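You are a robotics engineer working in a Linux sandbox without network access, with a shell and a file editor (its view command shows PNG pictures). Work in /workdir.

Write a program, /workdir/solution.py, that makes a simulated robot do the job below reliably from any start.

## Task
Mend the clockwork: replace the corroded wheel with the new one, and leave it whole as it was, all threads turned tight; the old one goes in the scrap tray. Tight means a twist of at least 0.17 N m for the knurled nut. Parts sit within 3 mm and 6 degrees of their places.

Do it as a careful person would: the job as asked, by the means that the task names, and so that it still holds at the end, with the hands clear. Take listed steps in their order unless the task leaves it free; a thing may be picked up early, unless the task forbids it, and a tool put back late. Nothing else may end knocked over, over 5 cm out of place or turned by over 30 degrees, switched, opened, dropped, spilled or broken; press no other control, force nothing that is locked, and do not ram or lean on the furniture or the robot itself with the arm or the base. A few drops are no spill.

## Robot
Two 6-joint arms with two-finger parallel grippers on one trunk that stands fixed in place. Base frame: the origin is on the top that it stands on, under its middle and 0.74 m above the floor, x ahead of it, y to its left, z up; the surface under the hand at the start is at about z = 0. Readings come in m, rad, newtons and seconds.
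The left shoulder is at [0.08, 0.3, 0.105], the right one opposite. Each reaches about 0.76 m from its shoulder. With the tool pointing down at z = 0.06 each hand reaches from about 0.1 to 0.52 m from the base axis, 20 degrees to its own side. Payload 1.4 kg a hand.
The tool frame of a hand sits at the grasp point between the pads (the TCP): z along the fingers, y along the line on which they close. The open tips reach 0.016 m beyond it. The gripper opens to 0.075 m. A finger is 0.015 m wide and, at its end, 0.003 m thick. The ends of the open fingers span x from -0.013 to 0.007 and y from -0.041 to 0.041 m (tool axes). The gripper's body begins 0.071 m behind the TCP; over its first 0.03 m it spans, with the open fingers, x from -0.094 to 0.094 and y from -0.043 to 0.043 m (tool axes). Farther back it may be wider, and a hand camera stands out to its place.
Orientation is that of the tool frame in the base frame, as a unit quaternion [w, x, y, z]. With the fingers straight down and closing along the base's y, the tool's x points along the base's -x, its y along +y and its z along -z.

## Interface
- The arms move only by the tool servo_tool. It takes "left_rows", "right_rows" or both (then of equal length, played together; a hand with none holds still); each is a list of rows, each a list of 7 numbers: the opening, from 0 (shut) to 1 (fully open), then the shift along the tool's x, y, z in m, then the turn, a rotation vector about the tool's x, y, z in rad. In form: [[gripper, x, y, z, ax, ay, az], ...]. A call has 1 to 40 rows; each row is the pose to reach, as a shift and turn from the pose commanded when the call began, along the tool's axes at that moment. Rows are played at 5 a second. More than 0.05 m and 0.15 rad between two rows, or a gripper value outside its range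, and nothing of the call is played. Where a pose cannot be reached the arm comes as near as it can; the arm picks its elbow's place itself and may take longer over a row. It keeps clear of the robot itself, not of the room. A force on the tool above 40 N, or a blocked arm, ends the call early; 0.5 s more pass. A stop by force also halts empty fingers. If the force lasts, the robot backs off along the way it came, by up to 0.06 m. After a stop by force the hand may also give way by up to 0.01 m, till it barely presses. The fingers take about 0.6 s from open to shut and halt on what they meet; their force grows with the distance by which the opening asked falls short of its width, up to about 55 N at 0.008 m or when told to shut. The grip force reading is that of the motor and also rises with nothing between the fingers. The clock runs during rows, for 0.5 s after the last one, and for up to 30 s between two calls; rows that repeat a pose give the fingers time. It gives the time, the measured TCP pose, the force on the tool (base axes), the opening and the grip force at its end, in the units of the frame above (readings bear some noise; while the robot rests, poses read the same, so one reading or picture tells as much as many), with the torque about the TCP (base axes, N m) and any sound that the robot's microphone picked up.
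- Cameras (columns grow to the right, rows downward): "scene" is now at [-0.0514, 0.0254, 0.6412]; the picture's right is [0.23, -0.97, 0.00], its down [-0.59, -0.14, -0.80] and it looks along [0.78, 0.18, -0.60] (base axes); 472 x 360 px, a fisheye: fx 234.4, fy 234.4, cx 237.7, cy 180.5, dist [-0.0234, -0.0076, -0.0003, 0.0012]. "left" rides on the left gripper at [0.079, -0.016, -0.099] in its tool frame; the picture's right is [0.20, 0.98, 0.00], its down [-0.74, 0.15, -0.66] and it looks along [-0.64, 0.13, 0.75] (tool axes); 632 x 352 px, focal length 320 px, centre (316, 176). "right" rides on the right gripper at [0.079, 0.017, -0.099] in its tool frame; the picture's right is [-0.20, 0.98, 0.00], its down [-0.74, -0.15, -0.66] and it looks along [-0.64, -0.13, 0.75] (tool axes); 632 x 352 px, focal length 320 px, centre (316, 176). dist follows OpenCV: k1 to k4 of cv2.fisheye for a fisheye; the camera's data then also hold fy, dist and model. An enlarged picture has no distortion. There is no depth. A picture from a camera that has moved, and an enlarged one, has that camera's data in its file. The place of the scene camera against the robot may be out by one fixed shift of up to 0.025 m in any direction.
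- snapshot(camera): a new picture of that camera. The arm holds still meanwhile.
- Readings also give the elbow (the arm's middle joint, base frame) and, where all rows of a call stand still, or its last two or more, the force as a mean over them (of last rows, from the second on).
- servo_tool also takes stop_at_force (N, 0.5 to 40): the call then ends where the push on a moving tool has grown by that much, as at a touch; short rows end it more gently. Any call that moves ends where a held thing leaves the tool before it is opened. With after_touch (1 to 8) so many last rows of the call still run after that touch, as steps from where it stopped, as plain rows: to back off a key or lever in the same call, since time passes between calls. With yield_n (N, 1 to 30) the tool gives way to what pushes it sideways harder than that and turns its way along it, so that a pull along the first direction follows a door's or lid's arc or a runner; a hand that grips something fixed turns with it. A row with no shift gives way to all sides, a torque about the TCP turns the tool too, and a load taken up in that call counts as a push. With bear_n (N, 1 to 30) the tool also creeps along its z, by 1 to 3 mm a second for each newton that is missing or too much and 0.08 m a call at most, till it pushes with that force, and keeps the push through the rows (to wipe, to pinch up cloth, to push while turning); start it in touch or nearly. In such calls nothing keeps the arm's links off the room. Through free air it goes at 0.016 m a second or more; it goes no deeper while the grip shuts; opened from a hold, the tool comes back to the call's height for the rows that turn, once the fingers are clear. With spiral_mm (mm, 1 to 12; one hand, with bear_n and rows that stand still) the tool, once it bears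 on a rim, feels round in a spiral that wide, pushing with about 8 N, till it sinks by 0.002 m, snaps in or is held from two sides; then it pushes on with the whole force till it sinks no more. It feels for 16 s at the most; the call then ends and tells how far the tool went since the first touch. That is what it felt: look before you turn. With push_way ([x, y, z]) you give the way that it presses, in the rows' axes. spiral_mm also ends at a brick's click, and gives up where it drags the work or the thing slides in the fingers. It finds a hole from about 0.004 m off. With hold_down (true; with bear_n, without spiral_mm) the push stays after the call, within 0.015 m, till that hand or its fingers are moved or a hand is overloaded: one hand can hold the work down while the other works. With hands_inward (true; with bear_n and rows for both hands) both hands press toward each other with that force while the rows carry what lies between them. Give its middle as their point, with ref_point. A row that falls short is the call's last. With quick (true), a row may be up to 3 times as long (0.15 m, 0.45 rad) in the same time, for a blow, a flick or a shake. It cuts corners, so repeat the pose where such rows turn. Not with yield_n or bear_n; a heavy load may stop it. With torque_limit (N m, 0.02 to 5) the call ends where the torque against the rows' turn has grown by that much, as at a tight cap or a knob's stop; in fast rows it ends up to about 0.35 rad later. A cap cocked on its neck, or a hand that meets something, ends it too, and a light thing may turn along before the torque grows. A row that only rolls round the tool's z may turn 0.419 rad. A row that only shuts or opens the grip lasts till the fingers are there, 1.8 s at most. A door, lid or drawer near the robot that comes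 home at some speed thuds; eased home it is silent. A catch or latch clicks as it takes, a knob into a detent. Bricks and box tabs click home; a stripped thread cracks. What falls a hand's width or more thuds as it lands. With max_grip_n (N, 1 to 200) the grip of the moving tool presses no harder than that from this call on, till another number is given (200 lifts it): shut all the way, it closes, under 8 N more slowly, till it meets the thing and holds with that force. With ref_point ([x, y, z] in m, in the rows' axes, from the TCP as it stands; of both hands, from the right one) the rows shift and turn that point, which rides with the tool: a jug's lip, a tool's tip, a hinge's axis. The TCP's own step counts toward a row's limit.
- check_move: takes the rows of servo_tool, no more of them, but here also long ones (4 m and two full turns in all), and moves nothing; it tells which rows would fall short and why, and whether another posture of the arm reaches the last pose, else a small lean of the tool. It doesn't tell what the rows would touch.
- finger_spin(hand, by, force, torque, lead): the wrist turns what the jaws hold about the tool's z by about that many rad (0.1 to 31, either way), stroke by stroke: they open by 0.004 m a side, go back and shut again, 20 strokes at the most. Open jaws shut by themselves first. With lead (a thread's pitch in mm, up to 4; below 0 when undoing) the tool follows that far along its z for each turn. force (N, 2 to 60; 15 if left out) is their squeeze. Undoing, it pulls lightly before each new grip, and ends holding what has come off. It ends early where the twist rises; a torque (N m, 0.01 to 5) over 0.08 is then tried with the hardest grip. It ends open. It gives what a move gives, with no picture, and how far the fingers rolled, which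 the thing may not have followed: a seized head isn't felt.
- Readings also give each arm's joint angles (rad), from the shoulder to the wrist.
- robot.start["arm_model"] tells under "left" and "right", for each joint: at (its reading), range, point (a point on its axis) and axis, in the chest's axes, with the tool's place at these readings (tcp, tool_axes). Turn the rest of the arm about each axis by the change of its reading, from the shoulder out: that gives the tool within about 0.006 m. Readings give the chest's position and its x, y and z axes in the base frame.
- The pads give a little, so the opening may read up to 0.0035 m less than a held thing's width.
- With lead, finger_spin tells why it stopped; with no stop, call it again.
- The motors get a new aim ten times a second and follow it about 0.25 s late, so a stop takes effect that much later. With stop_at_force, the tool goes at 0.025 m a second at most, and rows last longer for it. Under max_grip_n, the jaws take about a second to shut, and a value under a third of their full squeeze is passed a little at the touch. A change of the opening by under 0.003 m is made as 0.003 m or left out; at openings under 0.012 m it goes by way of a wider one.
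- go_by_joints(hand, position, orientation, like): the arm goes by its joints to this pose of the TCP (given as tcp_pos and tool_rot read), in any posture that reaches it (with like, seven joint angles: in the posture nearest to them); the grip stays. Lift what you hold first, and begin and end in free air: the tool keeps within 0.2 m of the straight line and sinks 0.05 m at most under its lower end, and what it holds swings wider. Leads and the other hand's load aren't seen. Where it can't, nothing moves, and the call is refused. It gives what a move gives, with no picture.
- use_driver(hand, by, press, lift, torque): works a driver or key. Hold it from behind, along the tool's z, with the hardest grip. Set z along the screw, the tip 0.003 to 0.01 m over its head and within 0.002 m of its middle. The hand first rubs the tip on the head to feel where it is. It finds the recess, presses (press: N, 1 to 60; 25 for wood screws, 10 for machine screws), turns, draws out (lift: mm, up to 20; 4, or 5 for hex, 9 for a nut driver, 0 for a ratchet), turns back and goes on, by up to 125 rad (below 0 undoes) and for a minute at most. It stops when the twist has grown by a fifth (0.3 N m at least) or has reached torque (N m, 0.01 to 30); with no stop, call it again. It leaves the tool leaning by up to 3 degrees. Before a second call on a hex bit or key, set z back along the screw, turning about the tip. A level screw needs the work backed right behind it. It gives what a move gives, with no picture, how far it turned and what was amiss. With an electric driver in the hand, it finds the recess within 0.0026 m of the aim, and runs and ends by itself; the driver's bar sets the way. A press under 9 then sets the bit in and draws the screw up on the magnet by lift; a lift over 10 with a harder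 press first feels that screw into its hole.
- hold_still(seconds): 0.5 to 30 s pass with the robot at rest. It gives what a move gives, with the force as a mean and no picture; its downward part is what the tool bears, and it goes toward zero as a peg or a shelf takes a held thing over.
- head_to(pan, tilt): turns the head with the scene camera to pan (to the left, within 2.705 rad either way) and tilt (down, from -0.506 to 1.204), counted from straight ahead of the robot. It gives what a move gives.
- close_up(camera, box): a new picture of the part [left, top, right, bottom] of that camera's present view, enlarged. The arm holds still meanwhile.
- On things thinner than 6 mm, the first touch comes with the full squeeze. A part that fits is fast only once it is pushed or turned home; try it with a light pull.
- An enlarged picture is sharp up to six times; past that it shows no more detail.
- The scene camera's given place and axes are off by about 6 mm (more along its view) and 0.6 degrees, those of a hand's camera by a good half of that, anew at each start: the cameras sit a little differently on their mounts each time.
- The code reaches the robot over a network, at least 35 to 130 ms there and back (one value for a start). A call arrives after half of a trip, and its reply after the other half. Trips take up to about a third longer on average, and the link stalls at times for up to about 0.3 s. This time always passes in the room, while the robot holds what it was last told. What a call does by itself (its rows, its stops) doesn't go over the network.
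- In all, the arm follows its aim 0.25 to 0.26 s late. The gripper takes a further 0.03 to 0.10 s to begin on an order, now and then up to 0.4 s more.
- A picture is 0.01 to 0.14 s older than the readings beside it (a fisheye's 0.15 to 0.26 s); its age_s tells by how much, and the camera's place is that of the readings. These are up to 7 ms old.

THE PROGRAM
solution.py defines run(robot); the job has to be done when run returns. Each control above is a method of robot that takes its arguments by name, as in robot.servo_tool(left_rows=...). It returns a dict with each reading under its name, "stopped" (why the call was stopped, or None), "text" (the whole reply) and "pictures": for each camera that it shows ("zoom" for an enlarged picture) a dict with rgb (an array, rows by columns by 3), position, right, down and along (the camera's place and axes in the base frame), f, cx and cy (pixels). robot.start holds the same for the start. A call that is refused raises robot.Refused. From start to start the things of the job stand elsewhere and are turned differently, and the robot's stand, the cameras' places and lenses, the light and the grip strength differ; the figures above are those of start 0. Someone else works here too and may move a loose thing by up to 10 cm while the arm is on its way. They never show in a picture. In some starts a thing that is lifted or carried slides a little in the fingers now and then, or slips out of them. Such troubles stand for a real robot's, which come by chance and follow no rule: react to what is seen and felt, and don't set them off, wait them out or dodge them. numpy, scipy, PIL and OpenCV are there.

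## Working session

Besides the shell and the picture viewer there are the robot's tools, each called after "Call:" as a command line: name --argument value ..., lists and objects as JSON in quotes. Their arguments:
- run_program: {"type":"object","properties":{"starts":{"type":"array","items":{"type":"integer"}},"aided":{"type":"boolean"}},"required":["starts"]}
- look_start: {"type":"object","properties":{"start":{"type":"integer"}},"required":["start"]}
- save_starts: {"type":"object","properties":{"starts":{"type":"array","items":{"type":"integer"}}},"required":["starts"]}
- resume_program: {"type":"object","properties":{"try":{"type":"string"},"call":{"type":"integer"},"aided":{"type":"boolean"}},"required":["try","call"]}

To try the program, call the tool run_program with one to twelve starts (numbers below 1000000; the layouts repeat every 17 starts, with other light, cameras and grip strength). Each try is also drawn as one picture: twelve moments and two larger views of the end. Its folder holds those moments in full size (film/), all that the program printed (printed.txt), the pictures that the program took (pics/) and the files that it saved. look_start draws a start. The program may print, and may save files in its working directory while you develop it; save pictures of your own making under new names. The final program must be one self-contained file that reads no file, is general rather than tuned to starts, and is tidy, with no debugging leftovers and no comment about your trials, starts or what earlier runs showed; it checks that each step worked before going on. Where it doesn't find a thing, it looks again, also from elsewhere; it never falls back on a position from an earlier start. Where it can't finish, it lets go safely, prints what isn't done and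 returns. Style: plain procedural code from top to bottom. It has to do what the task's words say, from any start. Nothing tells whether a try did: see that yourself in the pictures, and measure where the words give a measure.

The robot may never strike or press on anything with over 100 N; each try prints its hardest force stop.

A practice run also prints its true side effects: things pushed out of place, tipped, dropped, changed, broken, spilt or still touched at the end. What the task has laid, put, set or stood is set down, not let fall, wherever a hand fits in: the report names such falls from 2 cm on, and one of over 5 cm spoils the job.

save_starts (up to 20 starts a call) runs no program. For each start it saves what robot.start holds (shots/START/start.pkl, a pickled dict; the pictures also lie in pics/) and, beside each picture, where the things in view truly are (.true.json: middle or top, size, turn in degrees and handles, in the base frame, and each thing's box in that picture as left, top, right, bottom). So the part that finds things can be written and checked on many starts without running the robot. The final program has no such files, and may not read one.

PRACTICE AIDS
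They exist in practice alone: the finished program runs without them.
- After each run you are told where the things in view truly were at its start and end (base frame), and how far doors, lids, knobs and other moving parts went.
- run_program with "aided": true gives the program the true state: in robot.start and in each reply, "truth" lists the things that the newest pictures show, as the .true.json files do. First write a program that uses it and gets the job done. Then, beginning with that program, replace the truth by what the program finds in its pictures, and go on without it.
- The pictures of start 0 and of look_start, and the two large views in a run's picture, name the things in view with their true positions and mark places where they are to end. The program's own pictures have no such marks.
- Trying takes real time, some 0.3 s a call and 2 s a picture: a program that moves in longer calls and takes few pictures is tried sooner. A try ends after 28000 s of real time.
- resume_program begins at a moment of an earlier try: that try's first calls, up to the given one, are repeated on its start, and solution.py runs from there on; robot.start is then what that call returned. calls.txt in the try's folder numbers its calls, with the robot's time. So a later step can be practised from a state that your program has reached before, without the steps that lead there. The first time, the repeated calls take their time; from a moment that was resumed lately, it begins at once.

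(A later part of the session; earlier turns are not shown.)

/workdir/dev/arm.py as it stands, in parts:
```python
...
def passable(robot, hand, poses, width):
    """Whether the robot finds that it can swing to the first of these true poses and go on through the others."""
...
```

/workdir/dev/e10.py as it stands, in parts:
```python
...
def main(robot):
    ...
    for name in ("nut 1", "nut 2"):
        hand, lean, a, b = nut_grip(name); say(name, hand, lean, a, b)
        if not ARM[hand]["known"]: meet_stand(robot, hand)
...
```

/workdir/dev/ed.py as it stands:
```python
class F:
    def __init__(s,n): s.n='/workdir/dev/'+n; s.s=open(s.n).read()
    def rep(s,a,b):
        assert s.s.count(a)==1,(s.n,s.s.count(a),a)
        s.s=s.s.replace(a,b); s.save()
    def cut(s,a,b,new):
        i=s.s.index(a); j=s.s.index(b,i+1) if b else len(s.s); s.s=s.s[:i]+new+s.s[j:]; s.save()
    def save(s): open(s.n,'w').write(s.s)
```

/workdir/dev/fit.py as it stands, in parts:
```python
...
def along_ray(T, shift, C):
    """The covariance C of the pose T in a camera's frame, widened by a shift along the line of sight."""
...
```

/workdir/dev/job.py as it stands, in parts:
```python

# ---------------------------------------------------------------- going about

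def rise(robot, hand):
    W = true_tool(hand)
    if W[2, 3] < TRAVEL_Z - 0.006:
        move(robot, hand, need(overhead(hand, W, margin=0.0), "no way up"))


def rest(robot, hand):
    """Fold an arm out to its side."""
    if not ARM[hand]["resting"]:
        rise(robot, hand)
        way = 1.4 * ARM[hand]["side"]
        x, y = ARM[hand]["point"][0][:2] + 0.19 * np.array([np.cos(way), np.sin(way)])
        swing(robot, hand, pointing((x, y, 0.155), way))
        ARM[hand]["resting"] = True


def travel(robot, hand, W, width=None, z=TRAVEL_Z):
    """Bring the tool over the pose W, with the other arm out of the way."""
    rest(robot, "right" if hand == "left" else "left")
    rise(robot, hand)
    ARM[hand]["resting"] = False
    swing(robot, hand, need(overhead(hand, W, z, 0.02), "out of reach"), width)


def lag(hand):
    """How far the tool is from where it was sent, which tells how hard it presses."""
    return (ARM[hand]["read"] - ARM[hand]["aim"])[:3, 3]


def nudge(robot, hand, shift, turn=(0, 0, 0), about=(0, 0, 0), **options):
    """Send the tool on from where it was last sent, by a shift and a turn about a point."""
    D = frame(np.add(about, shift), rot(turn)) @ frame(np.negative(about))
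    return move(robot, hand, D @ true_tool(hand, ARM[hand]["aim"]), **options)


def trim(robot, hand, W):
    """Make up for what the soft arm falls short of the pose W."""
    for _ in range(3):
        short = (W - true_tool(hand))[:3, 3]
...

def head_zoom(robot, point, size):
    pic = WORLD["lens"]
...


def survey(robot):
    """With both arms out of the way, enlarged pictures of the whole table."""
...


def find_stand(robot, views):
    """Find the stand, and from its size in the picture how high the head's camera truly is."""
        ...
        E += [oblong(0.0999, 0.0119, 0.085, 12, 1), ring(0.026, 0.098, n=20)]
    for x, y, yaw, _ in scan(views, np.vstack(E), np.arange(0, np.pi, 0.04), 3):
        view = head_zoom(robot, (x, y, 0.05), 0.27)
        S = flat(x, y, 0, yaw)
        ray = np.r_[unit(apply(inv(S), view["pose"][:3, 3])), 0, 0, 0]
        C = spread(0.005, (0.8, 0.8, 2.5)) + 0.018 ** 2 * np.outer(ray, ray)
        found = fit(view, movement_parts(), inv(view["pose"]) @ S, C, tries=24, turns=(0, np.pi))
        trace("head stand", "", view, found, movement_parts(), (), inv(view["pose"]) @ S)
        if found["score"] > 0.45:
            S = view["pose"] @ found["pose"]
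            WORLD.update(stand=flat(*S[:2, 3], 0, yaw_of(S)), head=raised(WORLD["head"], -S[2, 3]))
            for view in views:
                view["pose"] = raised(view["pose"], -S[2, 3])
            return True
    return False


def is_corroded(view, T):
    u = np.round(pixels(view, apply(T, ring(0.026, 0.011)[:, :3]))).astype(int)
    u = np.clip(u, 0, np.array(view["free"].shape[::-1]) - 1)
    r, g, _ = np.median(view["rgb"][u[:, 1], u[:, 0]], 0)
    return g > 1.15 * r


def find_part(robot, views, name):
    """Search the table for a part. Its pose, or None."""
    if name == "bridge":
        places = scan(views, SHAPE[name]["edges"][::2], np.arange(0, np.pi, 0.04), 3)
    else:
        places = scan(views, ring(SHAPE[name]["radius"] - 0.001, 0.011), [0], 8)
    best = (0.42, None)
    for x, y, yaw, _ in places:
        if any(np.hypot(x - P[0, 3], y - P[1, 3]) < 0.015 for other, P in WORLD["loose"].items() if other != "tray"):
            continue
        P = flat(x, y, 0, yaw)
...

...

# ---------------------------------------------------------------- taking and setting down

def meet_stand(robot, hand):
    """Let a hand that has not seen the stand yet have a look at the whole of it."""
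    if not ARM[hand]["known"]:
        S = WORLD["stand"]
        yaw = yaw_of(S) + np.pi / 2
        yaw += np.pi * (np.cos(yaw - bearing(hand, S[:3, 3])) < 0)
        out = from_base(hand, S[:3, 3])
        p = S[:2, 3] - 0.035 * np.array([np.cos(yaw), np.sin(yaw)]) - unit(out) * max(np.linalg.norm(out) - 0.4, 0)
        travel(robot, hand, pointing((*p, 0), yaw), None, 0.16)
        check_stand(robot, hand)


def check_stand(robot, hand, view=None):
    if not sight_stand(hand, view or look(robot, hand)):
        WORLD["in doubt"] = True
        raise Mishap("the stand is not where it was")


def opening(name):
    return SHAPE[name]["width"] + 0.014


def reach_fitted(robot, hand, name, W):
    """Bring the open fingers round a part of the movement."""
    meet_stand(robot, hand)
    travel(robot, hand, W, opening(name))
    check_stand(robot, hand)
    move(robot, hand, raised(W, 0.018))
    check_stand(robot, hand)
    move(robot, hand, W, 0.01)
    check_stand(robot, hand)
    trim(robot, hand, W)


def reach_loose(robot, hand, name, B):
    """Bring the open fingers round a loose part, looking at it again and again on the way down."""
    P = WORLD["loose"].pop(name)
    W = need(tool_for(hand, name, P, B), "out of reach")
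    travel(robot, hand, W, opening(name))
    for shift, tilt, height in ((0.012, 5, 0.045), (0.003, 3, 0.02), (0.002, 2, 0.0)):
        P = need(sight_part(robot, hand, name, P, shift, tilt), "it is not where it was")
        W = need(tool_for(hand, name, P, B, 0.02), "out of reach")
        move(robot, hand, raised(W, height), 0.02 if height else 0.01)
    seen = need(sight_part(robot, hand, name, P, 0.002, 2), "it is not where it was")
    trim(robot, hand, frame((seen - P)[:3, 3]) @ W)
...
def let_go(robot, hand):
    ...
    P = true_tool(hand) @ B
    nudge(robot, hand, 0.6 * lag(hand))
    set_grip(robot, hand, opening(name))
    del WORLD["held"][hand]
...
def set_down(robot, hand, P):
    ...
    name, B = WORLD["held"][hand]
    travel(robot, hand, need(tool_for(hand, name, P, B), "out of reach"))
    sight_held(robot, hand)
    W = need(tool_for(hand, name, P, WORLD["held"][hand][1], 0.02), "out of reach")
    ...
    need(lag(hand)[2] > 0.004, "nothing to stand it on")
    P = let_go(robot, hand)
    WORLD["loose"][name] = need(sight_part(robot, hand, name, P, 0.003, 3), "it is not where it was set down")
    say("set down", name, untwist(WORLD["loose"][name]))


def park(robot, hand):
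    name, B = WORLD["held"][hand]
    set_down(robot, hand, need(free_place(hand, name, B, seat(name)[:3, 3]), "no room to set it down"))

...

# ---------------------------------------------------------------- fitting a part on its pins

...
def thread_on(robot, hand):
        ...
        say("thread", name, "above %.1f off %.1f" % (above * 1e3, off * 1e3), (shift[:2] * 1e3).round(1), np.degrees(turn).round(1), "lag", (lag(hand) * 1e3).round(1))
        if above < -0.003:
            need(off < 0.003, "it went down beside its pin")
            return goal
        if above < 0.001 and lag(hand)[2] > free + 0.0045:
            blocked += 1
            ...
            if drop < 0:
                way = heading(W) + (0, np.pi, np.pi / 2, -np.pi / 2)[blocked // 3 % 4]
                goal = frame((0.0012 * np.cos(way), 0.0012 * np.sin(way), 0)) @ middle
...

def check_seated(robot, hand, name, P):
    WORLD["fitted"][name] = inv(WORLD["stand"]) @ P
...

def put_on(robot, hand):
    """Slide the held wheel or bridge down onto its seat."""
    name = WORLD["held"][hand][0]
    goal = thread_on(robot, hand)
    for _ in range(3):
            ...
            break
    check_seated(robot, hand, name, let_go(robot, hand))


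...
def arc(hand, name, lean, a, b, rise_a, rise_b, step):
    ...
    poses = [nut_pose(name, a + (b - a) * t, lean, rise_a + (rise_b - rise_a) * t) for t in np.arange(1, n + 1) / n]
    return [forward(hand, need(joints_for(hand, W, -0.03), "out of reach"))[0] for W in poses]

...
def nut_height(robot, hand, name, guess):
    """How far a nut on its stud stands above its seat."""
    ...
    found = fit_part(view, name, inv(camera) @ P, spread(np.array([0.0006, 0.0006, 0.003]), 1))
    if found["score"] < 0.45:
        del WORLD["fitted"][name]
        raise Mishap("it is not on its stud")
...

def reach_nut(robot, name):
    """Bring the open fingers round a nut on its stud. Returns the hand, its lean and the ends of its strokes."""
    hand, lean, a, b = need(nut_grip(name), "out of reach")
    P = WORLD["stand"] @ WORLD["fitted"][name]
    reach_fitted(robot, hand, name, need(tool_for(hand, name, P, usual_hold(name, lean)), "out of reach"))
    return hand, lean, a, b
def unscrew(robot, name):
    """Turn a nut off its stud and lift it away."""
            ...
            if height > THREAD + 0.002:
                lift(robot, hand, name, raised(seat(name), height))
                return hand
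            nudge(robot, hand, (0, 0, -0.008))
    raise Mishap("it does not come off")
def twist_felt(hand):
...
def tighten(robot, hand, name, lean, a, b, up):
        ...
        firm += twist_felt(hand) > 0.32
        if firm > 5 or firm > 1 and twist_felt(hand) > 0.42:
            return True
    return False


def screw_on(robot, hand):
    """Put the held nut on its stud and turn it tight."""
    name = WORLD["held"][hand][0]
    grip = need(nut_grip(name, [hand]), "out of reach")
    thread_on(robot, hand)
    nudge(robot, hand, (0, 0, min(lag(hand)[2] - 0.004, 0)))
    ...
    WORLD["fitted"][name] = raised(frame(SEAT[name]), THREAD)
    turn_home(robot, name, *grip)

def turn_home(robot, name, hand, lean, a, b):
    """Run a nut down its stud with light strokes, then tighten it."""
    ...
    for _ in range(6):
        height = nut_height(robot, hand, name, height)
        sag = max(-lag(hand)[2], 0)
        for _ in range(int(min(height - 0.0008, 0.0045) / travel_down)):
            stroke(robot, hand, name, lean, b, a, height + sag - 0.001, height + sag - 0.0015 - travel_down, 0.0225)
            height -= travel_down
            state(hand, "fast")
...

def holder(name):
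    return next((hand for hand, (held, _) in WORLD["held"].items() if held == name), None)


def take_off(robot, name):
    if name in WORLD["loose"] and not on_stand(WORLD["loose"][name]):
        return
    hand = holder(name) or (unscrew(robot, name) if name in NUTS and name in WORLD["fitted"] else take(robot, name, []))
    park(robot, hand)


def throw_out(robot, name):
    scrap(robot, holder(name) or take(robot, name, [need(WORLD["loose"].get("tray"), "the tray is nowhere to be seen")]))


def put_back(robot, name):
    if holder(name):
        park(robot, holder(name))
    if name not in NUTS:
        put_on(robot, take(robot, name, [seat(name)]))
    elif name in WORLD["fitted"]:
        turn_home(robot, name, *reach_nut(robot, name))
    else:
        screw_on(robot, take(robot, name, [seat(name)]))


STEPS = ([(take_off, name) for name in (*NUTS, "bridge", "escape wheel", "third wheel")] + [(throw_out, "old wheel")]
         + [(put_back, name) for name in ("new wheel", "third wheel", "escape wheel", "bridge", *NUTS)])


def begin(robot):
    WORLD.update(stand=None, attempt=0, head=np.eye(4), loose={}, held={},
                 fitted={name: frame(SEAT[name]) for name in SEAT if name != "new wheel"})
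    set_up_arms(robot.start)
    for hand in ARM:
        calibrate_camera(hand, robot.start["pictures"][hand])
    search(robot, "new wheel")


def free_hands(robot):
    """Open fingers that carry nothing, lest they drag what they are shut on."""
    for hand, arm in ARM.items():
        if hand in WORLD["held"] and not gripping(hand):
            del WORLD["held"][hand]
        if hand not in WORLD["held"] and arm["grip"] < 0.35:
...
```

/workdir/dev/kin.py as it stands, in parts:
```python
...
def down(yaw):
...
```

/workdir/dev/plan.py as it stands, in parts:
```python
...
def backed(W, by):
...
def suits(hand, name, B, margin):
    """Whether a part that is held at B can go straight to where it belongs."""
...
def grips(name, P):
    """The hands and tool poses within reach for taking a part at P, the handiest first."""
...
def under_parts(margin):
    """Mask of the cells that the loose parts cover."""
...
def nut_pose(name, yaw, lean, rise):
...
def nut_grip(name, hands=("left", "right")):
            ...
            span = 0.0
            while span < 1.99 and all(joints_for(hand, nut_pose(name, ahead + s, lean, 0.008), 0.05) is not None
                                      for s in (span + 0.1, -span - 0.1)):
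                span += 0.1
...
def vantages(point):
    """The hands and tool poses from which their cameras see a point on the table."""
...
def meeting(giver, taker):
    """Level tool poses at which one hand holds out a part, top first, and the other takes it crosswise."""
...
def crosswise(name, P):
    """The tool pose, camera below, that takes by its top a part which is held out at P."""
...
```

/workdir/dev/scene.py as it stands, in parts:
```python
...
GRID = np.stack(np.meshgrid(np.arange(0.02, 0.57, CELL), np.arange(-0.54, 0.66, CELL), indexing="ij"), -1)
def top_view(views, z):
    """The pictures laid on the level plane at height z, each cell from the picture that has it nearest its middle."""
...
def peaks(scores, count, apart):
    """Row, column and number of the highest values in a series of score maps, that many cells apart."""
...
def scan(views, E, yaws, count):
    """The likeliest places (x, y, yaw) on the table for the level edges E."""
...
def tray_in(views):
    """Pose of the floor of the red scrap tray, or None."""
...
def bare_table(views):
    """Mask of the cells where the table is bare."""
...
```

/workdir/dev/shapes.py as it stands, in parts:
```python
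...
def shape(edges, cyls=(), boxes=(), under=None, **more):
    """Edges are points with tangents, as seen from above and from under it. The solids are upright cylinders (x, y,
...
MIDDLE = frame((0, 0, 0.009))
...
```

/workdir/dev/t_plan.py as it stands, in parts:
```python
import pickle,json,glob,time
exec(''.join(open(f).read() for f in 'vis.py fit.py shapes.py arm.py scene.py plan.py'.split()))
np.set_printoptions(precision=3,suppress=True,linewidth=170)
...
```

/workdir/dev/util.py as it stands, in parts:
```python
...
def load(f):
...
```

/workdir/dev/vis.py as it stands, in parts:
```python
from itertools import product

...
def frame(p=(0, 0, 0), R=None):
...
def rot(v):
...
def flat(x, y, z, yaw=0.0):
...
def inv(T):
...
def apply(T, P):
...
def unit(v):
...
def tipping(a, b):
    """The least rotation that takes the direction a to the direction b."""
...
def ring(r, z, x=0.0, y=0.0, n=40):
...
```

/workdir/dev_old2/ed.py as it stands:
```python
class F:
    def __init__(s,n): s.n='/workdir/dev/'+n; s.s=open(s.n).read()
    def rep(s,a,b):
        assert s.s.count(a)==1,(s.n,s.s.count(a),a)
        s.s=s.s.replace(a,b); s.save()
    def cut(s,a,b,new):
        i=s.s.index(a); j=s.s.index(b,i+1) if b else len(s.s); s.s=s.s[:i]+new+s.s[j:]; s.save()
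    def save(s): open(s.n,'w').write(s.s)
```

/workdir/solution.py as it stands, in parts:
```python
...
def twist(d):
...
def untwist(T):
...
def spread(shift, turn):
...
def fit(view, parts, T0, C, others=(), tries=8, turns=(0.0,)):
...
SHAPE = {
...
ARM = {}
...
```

```bash
cd /workdir/dev; python3 - <<'E'
from ed import F
f=F('job.py')
f.cut('\n\n# ---------------------------------------------------------------- going about','def head_zoom','''

# ---------------------------------------------------------------- going about

def other_hand(hand):
    return "right" if hand == "left" else "left"


def rise(robot, hand):
    W = true_tool(hand)
    if W[2, 3] < TRAVEL_Z - 0.006:
        move(robot, hand, need(overhead(hand, W, margin=0.0), "there is no way up"))


def rest(robot, hand):
    """Fold an arm out to its side."""
    if not ARM[hand]["resting"]:
        rise(robot, hand)
        way = 1.4 * ARM[hand]["side"]
        x, y = ARM[hand]["point"][0][:2] + 0.19 * np.array([np.cos(way), np.sin(way)])
        reply = swing(robot, hand, pointing((x, y, 0.155), way))
        if ARM[hand]["adrift"]:
            hold_here(robot, hand, reply)
        ARM[hand]["resting"] = True


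def make_way(robot, hand):
    rest(robot, other_hand(hand))
    rise(robot, hand)


def travel(robot, hand, W, width=None, z=TRAVEL_Z):
    """Bring the tool over the pose W, with the other arm out of the way."""
    make_way(robot, hand)
    swing(robot, hand, need(overhead(hand, W, z, 0.02), "it is out of reach"), width)


def lag(hand):
    """How far the tool is from where it was sent, which tells how hard it presses."""
    return (ARM[hand]["read"] - ARM[hand]["aim"])[:3, 3]


def creep(robot, hand, W, step=0.03):
    """A straight move that has to end without pressing hard on anything."""
    move(robot, hand, W, step)
    need(np.linalg.norm(lag(hand)) < 0.016, "something is in the way")


def nudge(robot, hand, shift, turn=(0, 0, 0), about=(0, 0, 0), step=0.03):
    """Send the tool on from where it was last sent, by a shift and a turn about a point."""
    D = frame(np.add(about, shift), rot(turn)) @ frame(np.negative(about))
    creep(robot, hand, D @ true_tool(hand, ARM[hand]["aim"]), step)


def ease(robot, hand):
    """Take back most of the push and twist with which the tool bears on something."""
    arm = ARM[hand]
    play(robot, hand, between(arm["aim"], arm["aim"] @ twist(0.65 * untwist(inv(arm["aim"]) @ arm["read"]))))


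def trim(robot, hand, W):
    """Make up for what the soft arm falls short of the pose W."""
    for _ in range(3):
        short = (W - true_tool(hand))[:3, 3]
        if not 0.001 < np.linalg.norm(short) < 0.008 or np.linalg.norm(lag(hand)) > 0.007:
            break
        nudge(robot, hand, 0.8 * short)
    need(np.linalg.norm((W - true_tool(hand))[:3, 3]) < 0.0055, "the fingers do not get round it")


# ---------------------------------------------------------------- searching

def holder(name):
    return next((hand for hand, (held, _) in WORLD["held"].items() if held == name), None)


def note(name, P):
    """Keep in mind where a part was seen, fitted or loose. P is None if it was not seen."""
    WORLD["loose"].pop(name, None)
    WORLD["fitted"].pop(name, None)
    WORLD["last seen"][name] = need(P, "it is not where it was")[:3, 3]
    B = inv(WORLD["stand"]) @ P
    up = B[2, 3] - SEAT[name][2]
    if np.linalg.norm(B[:2, 3] - SEAT[name][:2]) < 0.003 and B[2, 2] > 0.99 and abs(up) < 0.003 + THREAD * (name in NUTS):
        WORLD["fitted"][name] = raised(flat(*SEAT[name], yaw_of(B)), max(up, 0) * (name in NUTS))
    else:
        WORLD["loose"][name] = P


''')
f.cut('def survey(robot)','def find_stand','''def survey(robot, pan):
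    """With both arms out of the way, enlarged pictures of the whole table."""
    for hand in ARM:
        rest(robot, hand)
    robot.head_to(pan=pan, tilt=0.95)
    WORLD["lens"] = robot.snapshot(camera="scene")["pictures"]["scene"]
    return [head_zoom(robot, (x, y, 0), 0.43) for x in (0.19, 0.39) for y in (-0.33, 0.03, 0.39)]


''')
f.rep('for x, y, yaw, _ in scan(views, np.vstack(E)','for x, y, yaw in scan(views, np.vstack(E)')
f.cut('''        S = flat(x, y, 0, yaw)
        ray''','''        trace("head stand"''','''        T0 = inv(view["pose"]) @ flat(x, y, 0, yaw)
        found = fit(view, movement_parts(), T0, along_ray(T0, 0.018, spread(0.005, (0.8, 0.8, 2.5))), tries=24, turns=(0, np.pi))
''')
f.rep('(), inv(view["pose"]) @ S)','(), T0)')
f.cut('''            S = view["pose"] @ found["pose"]''','def is_corroded','''            S = view["pose"] @ found["pose"]
            if WORLD["stand"] is None:
                WORLD["head"] = raised(WORLD["head"], -S[2, 3])
                for view in views:
                    view["pose"] = raised(view["pose"], -S[2, 3])
            S = flat(*S[:2, 3], 0, yaw_of(S))
            if WORLD["stand"] is None or np.abs(untwist(inv(WORLD["stand"]) @ S) / (1, 1, 1, 1, 1, 5)).max() > 0.003:
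                WORLD["stand"] = S
            return True
    return False


def overlook(robot):
    """Look over the table for the stand, the tray and the bare places. Returns the pictures."""
    for pan in (0.0, 0.3, -0.3):
        views = survey(robot, pan)
        tray = tray_in(views) if find_stand(robot, views) else None
        if tray is not None:
            WORLD.update(tray=tray, bare=bare_table(views), doubt=False)
            WORLD.setdefault("at first", top_view(views, 0.008))
            return views
    raise Mishap("the stand or the scrap tray is nowhere to be seen")


''')
f.cut('def find_part','# ---------------------------------------------------------------- taking and setting down','''def find_spare(robot, views):
    """The pose of the new wheel if the head sees it stand on the table, else None."""
    best = (0.45, None)
    for x, y, _ in scan(views, ring(SHAPE["new wheel"]["radius"] - 0.001, 0.011), [0], 8):
        view = head_zoom(robot, (x, y, 0.01), field("new wheel"))
        T0 = inv(view["pose"]) @ flat(x, y, 0)
        found = fit_part(view, "new wheel", T0, along_ray(T0, 0.008, spread(0.002, (6, 6, 4))), tries=12)
        if found["score"] > best[0] and not is_corroded(view, found["pose"]):
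            best = (found["score"], view["pose"] @ found["pose"])
        if best[0] > 0.6:
            break
    return best[1]


def identify(robot, hand, name, point, up):
    """The pose of a part that lies any way up near a point, as this hand sees it, or None."""
    return None


def examine(robot, name, point):
    """Bring a hand's camera to a point on the table and look for a part there. Its pose, or None."""
    for hand, W in vantages(point):
        meet_stand(robot, hand)
        make_way(robot, hand)
        if passable(robot, hand, [W], ARM[hand]["width"]):
            swing(robot, hand, W)
            return identify(robot, hand, name, point, (0, 0, 1))
    return None


def search(robot, name):
    """Look for a part where the table has changed, and then all over it."""
    views = overlook(robot)
    P = None if name in WORLD["last seen"] else find_spare(robot, views)
    last = WORLD["last seen"].get(name, WORLD["stand"][:3, 3])
    suspects = changes(top_view(views, 0.008), WORLD["at first"], ~WORLD["bare"] & ~under_parts(0.012))
    all_over = [np.array(p) for p in product((0.15, 0.27, 0.39, 0.51), np.arange(-0.6, 0.7, 0.15))]
    say("search", name, "last", last, "suspects", np.round(suspects, 3).tolist())
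    for places in (suspects, all_over):
        for x, y in sorted(places, key=lambda p: np.linalg.norm(p - last[:2])):
            P = examine(robot, name, np.array([x, y, 0.015])) if P is None else P
    note(name, need(P, "it is nowhere to be seen"))
    say("found", name, untwist(P), "stand", untwist(WORLD["stand"]), "tray", WORLD["tray"][:2, 3])


''')
f.cut('def meet_stand','# ---------------------------------------------------------------- fitting a part on its pins','''def meet_stand(robot, hand):
    """Let a hand that has not seen the stand yet have a look at the whole of it, if it is near enough."""
    S = WORLD["stand"]
    out = from_base(hand, S[:3, 3])
    if not ARM[hand]["known"] and np.linalg.norm(out) < 0.58:
        yaw = yaw_of(S) + np.pi / 2
        yaw += np.pi * (np.cos(yaw - bearing(hand, S[:3, 3])) < 0)
        p = S[:2, 3] - 0.035 * np.array([np.cos(yaw), np.sin(yaw)]) - unit(out) * max(np.linalg.norm(out) - 0.4, 0)
        travel(robot, hand, pointing((*p, 0), yaw), None, 0.16)
        check_stand(robot, hand)


def check_stand(robot, hand, view=None):
    WORLD["doubt"] = not sight_stand(hand, view or look(robot, hand))
    need(not WORLD["doubt"], "the stand is not where it was")


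def reach_fitted(robot, hand, name, W):
    """Bring the open fingers round a part of the movement."""
    meet_stand(robot, hand)
    travel(robot, hand, W, opening(name))
    check_stand(robot, hand)
    creep(robot, hand, raised(W, 0.018))
    check_stand(robot, hand)
    creep(robot, hand, W, 0.01)
    check_stand(robot, hand)
    trim(robot, hand, W)


def close_in(robot, hand, name, P, W):
    """Bring the open fingers to the pose W round the part at P, following it by eye. Returns where it is."""
    for shift, tilt, back, step in ((0.012, 5, 0.045, 0.02), (0.003, 3, 0.02, 0.02), (0.002, 2, 0.0, 0.01), (0.002, 2, 0.0, None)):
        seen = sight_part(robot, hand, name, P, shift, tilt)
        if not holder(name):
            note(name, seen)
        R = tipping(P[:3, 2], need(seen, "it is not where it was")[:3, 2])
        if name == "bridge":
            R = rot(seen[:3, 2] * wrapped(2 * yaw_of(inv(frame(R=R) @ P) @ seen)) / 2) @ R
        W, P = frame(seen[:3, 3], R if step else None) @ frame(-P[:3, 3]) @ W, seen
        if step:
            creep(robot, hand, backed(W, back), step)
    trim(robot, hand, W)
    return P


def draw_off(robot, hand):
    """Raise a held part straight up till it is free of its pin or of the table."""
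    name, B = WORLD["held"][hand]
    W = true_tool(hand)
    up = min(clearance(name, W @ B) + 0.003, TRAVEL_Z - W[2, 3])
    if up > 0:
        move(robot, hand, raised(W, up), 0.01)


def lift(robot, hand, name, P):
    """Shut the fingers on the part at P and lift it."""
    set_grip(robot, hand, 0)
    WORLD["loose"].pop(name, None)
    WORLD["fitted"].pop(name, None)
    WORLD["held"][hand] = name, inv(true_tool(hand)) @ P
    state(hand, "shut on " + name)
    need(gripping(hand), "it is not in the fingers")
    draw_off(robot, hand)
    sight_held(robot, hand)
    rise(robot, hand)
    return hand


def take(robot, name):
    """Pick a part up with the handiest grip that the robot can get to. Returns the hand."""
    P = WORLD["loose"][name] if name in WORLD["loose"] else WORLD["stand"] @ WORLD["fitted"][name]
    for hand, W in islice(grips(name, P), 80):
        meet_stand(robot, hand)
        make_way(robot, hand)
        if passable(robot, hand, [overhead(hand, W), raised(W, 0.03), W], opening(name)):
            say("take", name, hand, untwist(inv(W) @ P), "aside %.2f" % wrapped(heading(W) - bearing(hand, P[:3, 3])))
            if name in WORLD["fitted"]:
                reach_fitted(robot, hand, name, W)
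                return lift(robot, hand, name, P)
            travel(robot, hand, W, opening(name))
            return lift(robot, hand, name, close_in(robot, hand, name, P, W))
    raise Mishap("it is out of reach")


def hold_aloft(robot, hand):
    p = np.array([0.24, 0.16 * ARM[hand]["side"], 0])
    travel(robot, hand, pointing(p, bearing(hand, p)), z=0.2)


def hand_over(robot, giver):
    """Pass a part that is held by its underside to the other hand, which takes it by its top. Returns that hand."""
    name, taker = WORLD["held"][giver][0], other_hand(giver)
    meet_stand(robot, taker)
    hold_aloft(robot, giver)
    swing(robot, giver, meeting(giver, taker))
    sight_held(robot, giver)
    P = true_tool(giver) @ WORLD["held"][giver][1]
    try:
        swing(robot, taker, backed(crosswise(name, P), 0.07), opening(name))
        P = need(identify(robot, taker, name, apply(P, MIDDLE[:3, 3]), P[:3, 2]), "the other hand does not see it")
        need(P[:3, 2] @ true_tool(taker)[:3, 2] < -0.9, "it does not face the other hand")
        P = close_in(robot, taker, name, P, crosswise(name, P))
        set_grip(robot, taker, 0)
        state(taker, "shut on " + name)
        need(abs(ARM[taker]["width"] - SHAPE[name]["width"] + 0.0013) < 0.002, "the other hand misses it")
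        WORLD["held"] = {taker: (name, inv(true_tool(taker)) @ P)}
    finally:
        empty = giver if taker in WORLD["held"] else taker
        set_grip(robot, empty, opening(name), 2)
        if np.linalg.norm((true_tool(giver) - true_tool(taker))[:3, 3]) < 0.08:
            move(robot, empty, backed(true_tool(empty, ARM[empty]["aim"]), 0.06), 0.015)
    hold_aloft(robot, taker)
    sight_held(robot, taker)
    return taker


def in_hand(robot, name):
    """Get a part into a hand, turning it over if it lies upside down. Returns the hand."""
    hand = holder(name) or take(robot, name)
    return hand_over(robot, hand) if WORLD["held"][hand][1][2, 2] > 0.75 else hand


def let_go(robot, hand):
    """Ease the pressure, open the fingers and draw them up. Returns where the part was left."""
    name, B = WORLD["held"][hand]
    P = true_tool(hand) @ B
    ease(robot, hand)
    set_grip(robot, hand, opening(name))
    del WORLD["held"][hand]
    WORLD["last seen"][name] = P[:3, 3]
    nudge(robot, hand, (0, 0, min(0.025, 0.132 - true_tool(hand)[2, 3])), step=0.013)
    return P


def set_down(robot, hand, P):
    """Stand the held part at P on the table or in the tray."""
    name, B = WORLD["held"][hand]
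    travel(robot, hand, need(tool_for(hand, name, P, B), "the place is out of reach"))
    sight_held(robot, hand)
    W = need(tool_for(hand, name, P, WORLD["held"][hand][1], 0.02), "the place is out of reach")
    creep(robot, hand, raised(W, 0.03))
    creep(robot, hand, raised(W, -0.004), 0.007)
    for _ in range(6):
        state(hand, "down")
        if lag(hand)[2] > 0.005:
            break
        nudge(robot, hand, (0, 0, -0.003))
    need(lag(hand)[2] > 0.004, "there is nothing to stand it on")
    P = let_go(robot, hand)
    note(name, sight_part(robot, hand, name, P, 0.003, 3))
    say("set down", name, untwist(WORLD["loose"][name]))


def park(robot, name):
    """Stand a part upright on the bare table."""
    hand = in_hand(robot, name)
    set_down(robot, hand, free_place(hand))


def fetch(robot, name):
    """Get a part into a hand that can bring it to where it belongs, by way of the table if need be."""
    for _ in range(4):
        hand = in_hand(robot, name)
        if suits(hand, name, WORLD["held"][hand][1], 0.04) and (name not in NUTS or hand == nut_grip(name)[0]):
            return hand
        park(robot, name)
    raise Mishap("no hand can bring it there")


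def scrap(robot, name):
    """Lay a wheel in the scrap tray."""
    hand, tray = fetch(robot, name), WORLD["tray"]
    way = bearing(hand, tray[:3, 3])
    travel(robot, hand, pointing(apply(flat(*tray[:3, 3], way), (-0.05, -0.13 * ARM[hand]["side"], 0)), way), z=0.15)
    view = look(robot, hand)
    blank(view, apply(inv(ARM[hand]["mount"]) @ WORLD["held"][hand][1], ring(0.032, 0.01)[:, :3]))
    view["pose"] = camera_pose(hand, view)
    seen = tray_in([view])
    say("tray", tray[:2, 3], None if seen is None else seen[:2, 3]); cv2.imwrite("tray.jpg", top_view([view], 0.016)[::-1, ::-1, ::-1])
    WORLD["doubt"] = seen is None or np.linalg.norm((seen - tray)[:3, 3]) > 0.035
    need(not WORLD["doubt"], "the tray is not where it was")
    set_down(robot, hand, seen)
    P = WORLD["loose"][name]
    need(np.linalg.norm((P - seen)[:2, 3]) < 0.025 and P[2, 2] > 0.98, "it does not lie flat in the tray")


''')
f.rep('"out of reach"))\n    watch','"its seat is out of reach"))\n    watch')
f.rep('''B, 0.02), "out of reach")
    goal = W @ B
    move(robot, hand, raised(W, pin + 0.011), 0.02)''','''B, 0.02), "its seat is out of reach")
    goal = W @ B
    creep(robot, hand, raised(W, pin + 0.011), 0.02)''')
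f.rep('''        if above < -0.003:
''','''        need(off < 0.02, "it has shifted in the fingers")
        if above < -0.003:
''')
f.rep("if above < 0.001 and lag(hand)[2] > free + 0.0045:","if above < 0.001 and lag(hand)[2] > free + 0.0045 or above < 0.005 and lag(hand)[2] > free + 0.007:")
f.rep("way = heading(W) + (0, np.pi, np.pi / 2, -np.pi / 2)[blocked // 3 % 4]","way = heading(W) + (0, np.pi, np.pi / 2, -np.pi / 2)[(blocked // 3 - 1) % 4] + np.pi * (above > 0)")
f.cut('def check_seated','def put_on','')
f.rep('''def put_on(robot, hand):
    """Slide the held wheel or bridge down onto its seat."""
    name = WORLD["held"][hand][0]
''','''def put_on(robot, hand):
    """Slide the held wheel or bridge down onto its seat."""
    name = WORLD["held"][hand][0]
''')
f.rep('''    check_seated(robot, hand, name, let_go(robot, hand))
''','''    P = let_go(robot, hand)
    WORLD["fitted"][name] = inv(WORLD["stand"]) @ P
    sight_stand(hand, look(robot, hand))
    P = sight_part(robot, hand, name, P, 0.002, 2)
    note(name, P)
    say("seated", name, ((inv(seat(name)) @ P)[:3, 3] * 1e3).round(1), np.degrees(P[:2, 2]).round(1))
    need(name in WORLD["fitted"], "it is not on its seat")
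''')
f.rep('need(joints_for(hand, W, -0.03), "out of reach")','need(joints_for(hand, W, -0.03), "it is out of reach")')
f.cut('''    if found["score"] < 0.45:
        del WORLD["fitted"][name]''','def reach_nut','''    WORLD["last seen"][name] = P[:3, 3]
    if found["score"] < 0.45:
        note(name, None)
    say("nut", ((camera @ found["pose"] - seat(name))[:3, 3] * 1e3).round(1))
    return (camera @ found["pose"] - seat(name))[2, 3]


''')
f.rep('hand, lean, a, b = need(nut_grip(name), "out of reach")','hand, lean, a, b = nut_grip(name)')
f.rep('usual_hold(name, lean)), "out of reach"))','usual_hold(name, lean)), "it is out of reach"))')
f.rep('''                lift(robot, hand, name, raised(seat(name), height))
                return hand
''','''                return lift(robot, hand, name, raised(seat(name), height))
''')
f.rep('''        if firm > 5 or firm > 1 and twist_felt(hand) > 0.42:
            return True
    return False
''','''        if firm > 5 or firm > 1 and twist_felt(hand) > 0.42:
            ease(robot, hand)
            return True
    ease(robot, hand)
    return False
''')
f.rep('''    grip = need(nut_grip(name, [hand]), "out of reach")
''','')
f.rep('''    nudge(robot, hand, 0.6 * lag(hand))
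    set_grip(robot, hand, 0.035)''','''    ease(robot, hand)
    set_grip(robot, hand, 0.035)''')
f.rep("turn_home(robot, name, *grip)","turn_home(robot, name, *nut_grip(name))")
f.rep('''        height = nut_height(robot, hand, name, height)
        sag''','''        height = nut_height(robot, hand, name, height)
        if height > THREAD + 0.003:
            note(name, raised(seat(name), height))
            raise Mishap("it has not reached its thread")
        sag''')
f.cut('def holder(name):\n    return next((hand for hand, (held, _) in WORLD["held"].items() if held == name), None)\n\n\ndef take_off','','''def take_off(robot, name):
    if name in NUTS and name in WORLD["fitted"]:
        unscrew(robot, name)
    park(robot, name)


def put_back(robot, name):
    if holder(name):
        park(robot, name)
    if name not in WORLD["fitted"]:
        (screw_on if name in NUTS else put_on)(robot, fetch(robot, name))
    elif name in NUTS:
        turn_home(robot, name, *reach_nut(robot, name))


def find(robot, name):
    if name not in WORLD["loose"]:
        search(robot, name)


STEPS = ([(find, "new wheel")] + [(take_off, name) for name in (*NUTS, "bridge", "escape wheel", "third wheel")]
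         + [(scrap, "old wheel")] + [(put_back, name) for name in ("new wheel", "third wheel", "escape wheel", "bridge", *NUTS)])


def free_hands(robot):
    """Open fingers that carry nothing, lest they drag what they are shut on, and lift what is held clear."""
    for hand, arm in ARM.items():
        if hand in WORLD["held"] and not gripping(hand):
            WORLD["last seen"][WORLD["held"].pop(hand)[0]] = true_tool(hand)[:3, 3]
        if hand in WORLD["held"]:
            draw_off(robot, hand)
        elif arm["grip"] < 0.35:
            set_grip(robot, hand, max(arm["width"] + 0.012, 0.028))
        if arm["adrift"]:
            rest(robot, hand)


def persist(robot, step, name):
    """Do a step, and begin it anew from how things then are if it goes wrong. False if it never works."""
    for WORLD["attempt"] in range(8):
        try:
            if WORLD["attempt"]:
                free_hands(robot)
            if not (holder(name) or name in WORLD["fitted"] or name in WORLD["loose"]):
                search(robot, name)
            elif WORLD["doubt"]:
                overlook(robot)
            step(robot, name)
            return True
        except (Mishap, robot.Refused) as mishap:
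            print(f"{name}: {mishap}")
            say("MISHAP", name, mishap)
    return False


def begin(robot):
    WORLD.update({"stand": None, "attempt": 0, "doubt": False, "head": np.eye(4), "loose": {}, "held": {}, "last seen": {},
                  "fitted": {name: frame(SEAT[name]) for name in SEAT if name != "new wheel"}})
    set_up_arms(robot.start)
    for hand in ARM:
        calibrate_camera(hand, robot.start["pictures"][hand])
''')
F('vis.py').rep("from itertools import product","from itertools import islice, product")
f=F('scene.py')
f.s+='''

def changes(now, before, where):
    """The places (x, y) within the mask where, at which two top views differ."""
    ratio = np.log((now + np.float32(20)) / (before + np.float32(20)))
    changed = where & (np.linalg.norm(ratio - np.median(ratio, (0, 1)), axis=2) > 0.25)
    changed = cv2.GaussianBlur(np.float32(changed), (0, 0), 6)
    return [GRID[i, j] for i, j, _ in peaks([changed], 20, 35) if changed[i, j] > 0.35]
'''
f.save()
E
cat > full.py <<'E'


def main(robot, first=0):
    if not first:
        begin(robot)
    for k, (step, name) in enumerate(STEPS):
        if k < first: continue
        checkpoint("s%d" % k)
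        say("=====", step.__name__, name)
        if not persist(robot, step, name):
            print("GAVE UP", name); return
    for hand in ARM:
        rest(robot, hand)
    print("done at %.0f s" % DBG["t"])
E
./mk full.py; cat t_plan.py; python3 -m pyflakes ../solution.py 2>&1 | head; ls ../shots | tr '\n' ' '
```

```text
import pickle,json,glob,time
exec(''.join(open(f).read() for f in 'vis.py fit.py shapes.py arm.py scene.py plan.py'.split()))
np.set_printoptions(precision=3,suppress=True,linewidth=170)
for s in range(17):
    T={}
    for f in glob.glob(f'/workdir/shots/{s}/pics/*.true.json'):
        for t in json.load(open(f))['things']: T.setdefault(t['name'],t)
    set_up_arms(pickle.load(open(f'/workdir/shots/{s}/start.pkl','rb')))
    c=T['movement stand']; WORLD['stand']=flat(*c['centre'][:2],0,np.radians(c['yaw'])); WORLD["fitted"] = {n: frame(SEAT[n]) for n in SEAT if n != "new"}
    t=time.time(); o=[]
    for n in ('nut 1','nut 2'):
        g=nut_grip(n); o.append('%s %.2f %.1f'%(g[0][0],g[1],g[3]-g[2]) if g else None); del WORLD['fitted'][n]
    for n in ('bridge','escape','third','old','new'):
        pl=[seat(n)]+([flat(*T['scrap tray']['centre'][:2],0.004)] if n=='old' else [flat(*T['new wheel']['centre'][:2],0)] if n=='new' else [])
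        g=choose_grip(n,pl); WORLD['fitted'].pop(n,0)
        o.append(None if g is None else '%s %s %.2f %s'%(n[:3],g[0][0],np.arccos(-g[1][2,2]),[round(float((heading(tool_for(g[0],n,P,g[1]))-bearing(g[0],P[:3,3])+np.pi)%6.283-np.pi),1) for P in pl]))
    print(s,o,'%.1f'%(time.time()-t))
python3.13: No module named pyflakes
0 1 10 11 12 13 14 15 16 2 3 4 5 6 7 8 9 
```

```bash
cd /workdir/dev; cat > t_plan.py <<'E'
from ph import *
from multiprocessing import Pool
def one(s):
    T={}
    for f in glob.glob(f'/workdir/shots/{s}/pics/*.true.json'):
        for t in json.load(open(f))['things']: T.setdefault(t['name'],t)
    set_up_arms(pickle.load(open(f'/workdir/shots/{s}/start.pkl','rb')))
    c=T['movement stand']
    WORLD.update(stand=flat(*c['centre'][:2],0,np.radians(c['yaw'])),fitted={n: frame(SEAT[n]) for n in SEAT if n != "new wheel"},attempt=0,held={},
                 loose={'new wheel':flat(*T['new wheel']['centre'][:2],0)},tray=flat(*T['scrap tray']['centre'][:2],0.004),bare=np.ones(GRID.shape[:2],bool))
    t=time.time(); o=[]
    def info(n,P):
        hand,W=next(grips(n,P)); B=inv(W)@P
        return hand,B,'%s%.2f/%.1f%s'%(hand[0],np.arccos(-B[2,2].clip(-1)),wrapped(heading(W)-bearing(hand,P[:3,3])),'' if suits(hand,n,B,0.04) else '!')
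    for n in (*NUTS,'bridge','escape wheel','third wheel','old wheel'):
        if n in NUTS:
            hand,lean,a,b=nut_grip(n); B=usual_hold(n,lean); x='%s%.2f %.1f%s'%(hand[0],lean,b-a,'' if joints_for(hand,nut_pose(n,b,lean,0.021),0.0) is not None else ' HIGH')
        else: hand,B,x=info(n,seat(n))
        del WORLD['fitted'][n]; WORLD['held']={hand:(n,B)}
        P=free_place(hand) if n!='old wheel' else WORLD['tray']; WORLD['held']={}; WORLD['loose'][n]=P; o.append(x)
    o.append('|')
    for n in ('new wheel','third wheel','escape wheel','bridge',*NUTS):
        o.append(info(n,WORLD['loose'][n])[2]); del WORLD['loose'][n]; WORLD['fitted'][n]=frame(SEAT[n])
    return '%2d %s %s %.0fs'%(s,np.round(T['new wheel']['centre'][:2],2),' '.join(o),time.time()-t)
for r in Pool(2).map(one,range(17)): print(r)
E
OMP_NUM_THREADS=1 python3 t_plan.py
```

```text
 0 [0.21 0.09] l0.00 4.0 l0.00 4.0 l0.00/-0.3 l0.00/0.8 l0.00/0.6 l0.00/0.6 | l0.00/-0.1 l0.00/0.0 l0.00/0.0 l0.00/0.0 l0.00/-0.8 l0.00/0.5 3s
 1 [ 0.2  -0.02] l0.00 4.0 l0.15 4.0 l0.00/0.5 l0.15/-0.6 l0.00/0.1 l0.00/0.0 | l0.00/0.1 l0.00/0.0 l0.00/0.0 l0.00/0.5 l0.00/0.0 l0.00/0.0 5s
 2 [ 0.08 -0.16] l0.00 4.0 l0.45 2.6 HIGH l0.00/1.3 l0.15/0.0 l0.00/0.8 l0.00/0.0 | l0.15/-0.0 l0.00/0.0 l0.15/0.0 l0.00/1.0 l0.00/0.0 l0.30/0.0 5s
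 3 [ 0.35 -0.21] l0.00 4.0 r0.00 4.0 l0.15/0.4 r0.00/0.1 r0.00/0.1 l0.00/-0.1 | r0.00/-0.1 r0.00/0.0 r0.00/0.0 l0.15/0.0 l0.00/0.0 r0.00/0.0 5s
 4 [ 0.11 -0.07] l0.00 4.0 l0.15 4.0 l0.00/0.6 l0.15/-0.5 l0.00/-0.1 l0.00/0.1 | l0.00/0.1 l0.00/0.0 l0.00/0.0 l0.00/-1.5 l0.00/0.0 l0.00/-0.3 5s
 5 [0.17 0.  ] l0.00 4.0 l0.00 4.0 l0.00/-0.1 l0.15/0.1 l0.00/-0.0 l0.00/0.1 | l0.00/-0.1 l0.00/0.0 l0.00/0.0 l0.00/1.0 l0.00/-0.5 l0.00/0.5 5s
 6 [ 0.18 -0.24] l0.00 4.0 r0.00 4.0 r0.15/-0.7 r0.00/0.2 r0.00/0.1 l0.00/0.0 | r0.00/-0.7 r0.00/0.0 r0.00/0.0 r0.15/0.5 l0.00/0.8 r0.00/0.0 4s
 7 [ 0.28 -0.31] l0.00 4.0 r0.00 4.0 l0.00/0.6 r0.00/0.1 l0.00/-0.1 l0.00/0.1 | r0.00/0.0 l0.00/0.0 r0.00/0.0 l0.00/-1.0 l0.00/0.0 r0.00/0.0 5s
 8 [ 0.3  -0.28] r0.00 4.0 r0.00 4.0 r0.00/0.5 r0.15/-0.6 r0.00/0.0 l0.00/0.4 | r0.00/-0.1 r0.00/0.0 r0.00/0.0 r0.00/0.0 r0.00/-0.3 r0.00/0.0 4s
 9 [ 0.26 -0.01] l0.00 4.0 l0.00 4.0 l0.00/-0.1 l0.15/0.1 l0.00/-0.0 l0.00/0.1 | l0.00/-0.0 l0.00/0.0 l0.00/0.3 l0.00/1.0 l0.00/-0.5 l0.00/0.3 3s
10 [ 0.24 -0.36] l0.00 4.0 r0.00 4.0 r0.15/-0.3 r0.00/0.6 l0.00/-0.0 l0.00/0.0 | r0.00/0.1 l0.00/0.0 r0.00/0.0 r0.15/0.0 l0.00/0.0 r0.00/0.0 5s
11 [ 0.13 -0.15] l0.00 4.0 l0.00 4.0 l0.00/-0.2 l0.00/0.8 l0.00/-0.1 l0.00/0.1 | l0.15/0.1 r0.00/-0.1 l0.00/0.0 l0.00/1.0 l0.00/-0.3 l0.00/1.0 4s
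12 [ 0.37 -0.22] l0.00 4.0 r0.00 4.0 r0.00/-0.8 r0.00/0.1 r0.00/0.1 l0.00/0.1 | r0.00/0.0 r0.00/0.0 r0.00/0.0 r0.00/-0.5 l0.00/0.5 r0.00/0.0 4s
13 [0.22 0.28] l0.00 4.0 l0.15 2.8 HIGH l0.15/0.4 l0.15/0.6 l0.00/0.7 l0.00/-0.1 | l0.00/0.7 l0.00/0.0 l0.00/0.0 l0.15/0.0 l0.00/0.0 l0.15/0.0 5s
14 [0.15 0.04] l0.00 4.0 l0.00 4.0 l0.00/0.8 l0.15/-0.4 l0.00/0.1 l0.00/0.1 | l0.00/-0.1 l0.00/0.0 l0.15/0.0 l0.00/1.0 l0.00/0.0 l0.00/0.0 4s
15 [ 0.19 -0.09] l0.00 4.0 l0.00 4.0 l0.00/-0.9 l0.00/-0.7 l0.00/0.1 l0.00/-0.1 | r0.00/0.0 l0.00/0.0 r0.00/0.0 l0.00/1.0 l0.00/0.0 l0.00/0.0 4s
16 [ 0.22 -0.31] l0.00 4.0 r0.00 4.0 r0.00/-1.0 r0.00/0.1 r0.00/0.1 l0.00/-0.1 | r0.00/-0.7 r0.00/-0.0 r0.00/0.0 r0.00/-0.5 l0.00/0.0 r0.00/0.0 4s
```

```bash
cd /workdir/dev; python3 - <<'E'
from ed import F
F('plan.py').rep('''            while span < 1.99 and all(joints_for(hand, nut_pose(name, ahead + s, lean, 0.008), 0.05) is not None
                                      for s in (span + 0.1, -span - 0.1)):''','''            while span < 1.99 and all(joints_for(hand, nut_pose(name, ahead + s, lean, rise), 0.05) is not None
                                      for s, rise in ((span + 0.1, 0.019), (-span - 0.1, 0.008))):''')
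E
OMP_NUM_THREADS=1 python3 t_plan.py | cut -c1-45
cat > e14.py <<'E'


def shot(view, tag, **more):
    DBG["p"] = DBG.get("p", 0) + 1
    cv2.imwrite("p%03d.png" % DBG["p"], view["rgb"][:, :, ::-1])
    pickle.dump({"tag": tag, "pic": DBG["pic"], "free": np.packbits(view["free"]), "ARM": ARM, "WORLD": WORLD, **more}, open("p%03d.pkl" % DBG["p"], "wb"))


def main(robot):
    begin(robot)
    persist(robot, find, "new wheel")
    rng = np.random.default_rng(int(WORLD["stand"][0, 3] * 1e6))
    order = [*NUTS, "bridge", "escape wheel", "third wheel", "old wheel", "new wheel"]
    for name in order:
        def drop(robot, name):
            hand = holder(name) or (unscrew(robot, name) if name in NUTS and name in WORLD["fitted"] else take(robot, name))
            for _ in range(200):
                p = WORLD["stand"][:3, 3] + rng.normal(size=3) * (0.1, 0.14, 0)
                near = np.linalg.norm((p - WORLD["stand"][:3, 3])) < 0.14
                if p[0] > 0.17 and p[0] < 0.4 and (not near or name in ("old wheel", "new wheel") or rng.random() < 0.15):
                    W = pointing((p[0], p[1], 0.15), bearing(hand, p) + rng.uniform(-1, 1), rng.uniform(0, 0.9))
                    if joints_for(hand, W, 0.1) is not None: break
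            swing(robot, hand, W)
            play(robot, hand, [ARM[hand]["aim"] @ twist(np.r_[0, 0, -0.003 * k, 0, 0, 0]) for k in range(3)], [1.0] * 3)
            del WORLD["held"][hand]
            WORLD["last seen"][name] = p
            say("dropped", name, p)
            swing(robot, hand, pointing((*ARM[hand]["point"][0][:2] + 0.25 * unit(from_base(hand, p)), 0.15), bearing(hand, p)))
        persist(robot, drop, name)
    views = overlook(robot)
    checkpoint("dropped")
    truth = {t["name"]: t for t in robot.snapshot(camera="scene")["truth"]}
    say("truth", truth)
    say("changes", np.round(changes(top_view(views, 0.008), WORLD["at first"], ~WORLD["bare"]), 3).tolist())
    pickle.dump((top_view(views, 0.008), truth), open("after.pkl", "wb"))
    for tname, t in truth.items():
        if any(k in tname for k in ("nut", "bridge", "wheel")):
            true = np.array(t["centre"])
            point = np.r_[true[:2] + rng.normal(size=2) * 0.01, 0.015]
            for hand, W in vantages(point):
                try:
                    meet_stand(robot, hand); make_way(robot, hand)
                    if passable(robot, hand, [W], 0.075):
                        swing(robot, hand, W, 0.075 if rng.random() < 0.5 else 0.03)
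                        for size in ((0.3, 0.2) if "bridge" in tname else (0.16, 0.075) if "wheel" in tname else (0.12, 0.04)):
                            view = look(robot, hand, point if size > 0.1 else true, size)
                            shot(view, tname, camera=camera_pose(hand, view), point=point if size > 0.1 else true, true=t, hand=hand, size=size)
                        break
                except Mishap as m:
                    print(tname, m)
    checkpoint("end")
E
./mk e14.py; python3 -c "
import json;print(json.load(open('/workdir/shots/0/pics/000_scene.true.json'))['things'][:3])" | cut -c1-900; ls /workdir/shots/0/pics
```

```text
 0 [0.21 0.09] l0.00 4.0 l0.00 4.0 l0.00/-0.3
 1 [ 0.2  -0.02] l0.00 4.0 l0.15 3.4 l0.00/0.
 2 [ 0.08 -0.16] l0.00 4.0 l0.45 2.4 l0.00/1.
 3 [ 0.35 -0.21] l0.00 4.0 r0.00 4.0 l0.15/0.
 4 [ 0.11 -0.07] l0.00 4.0 l0.15 3.6 l0.00/0.
 5 [0.17 0.  ] l0.00 4.0 l0.00 4.0 l0.00/-0.1
 6 [ 0.18 -0.24] l0.00 4.0 r0.00 4.0 r0.15/-0
 7 [ 0.28 -0.31] l0.00 4.0 r0.00 4.0 l0.00/0.
 8 [ 0.3  -0.28] r0.00 4.0 r0.00 4.0 r0.00/0.
 9 [ 0.26 -0.01] l0.00 4.0 l0.00 4.0 l0.00/-0
10 [ 0.24 -0.36] l0.00 4.0 r0.15 4.0 r0.15/-0
11 [ 0.13 -0.15] l0.00 4.0 l0.00 4.0 l0.00/-0
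12 [ 0.37 -0.22] l0.00 4.0 r0.00 4.0 r0.00/-0
13 [0.22 0.28] l0.00 4.0 l0.30 2.6 l0.15/0.4 
14 [0.15 0.04] l0.00 4.0 l0.15 3.8 l0.00/0.8 
15 [ 0.19 -0.09] l0.00 4.0 l0.00 4.0 l0.00/-0
16 [ 0.22 -0.31] l0.00 4.0 r0.00 4.0 r0.00/-1
[{'name': 'movement stand', 'centre': [0.226, 0.327, 0.048], 'size': [0.22, 0.12, 0.096], 'yaw': -100.0, 'tilt': 0, 'foot_top_z': [0.0, 0.096], 'box': [142, 245, 201, 308]}, {'name': 'third wheel', 'centre': [0.227, 0.302, 0.059], 'size': [0.052, 0.052, 0.025], 'yaw': -100.0, 'tilt': 0, 'foot_top_z': [0.046, 0.071], 'box': [153, 261, 172, 278]}, {'name': 'escape wheel', 'centre': [0.207, 0.276, 0.066], 'size': [0.042, 0.042, 0.025], 'yaw': -100.0, 'tilt': 0, 'foot_top_z': [0.053, 0.078], 'box': [160, 271, 175, 283]}]
000_left.json
000_left.png
000_left.true.json
000_right.json
000_right.png
000_right.true.json
000_scene.json
000_scene.png
000_scene.true.json
```

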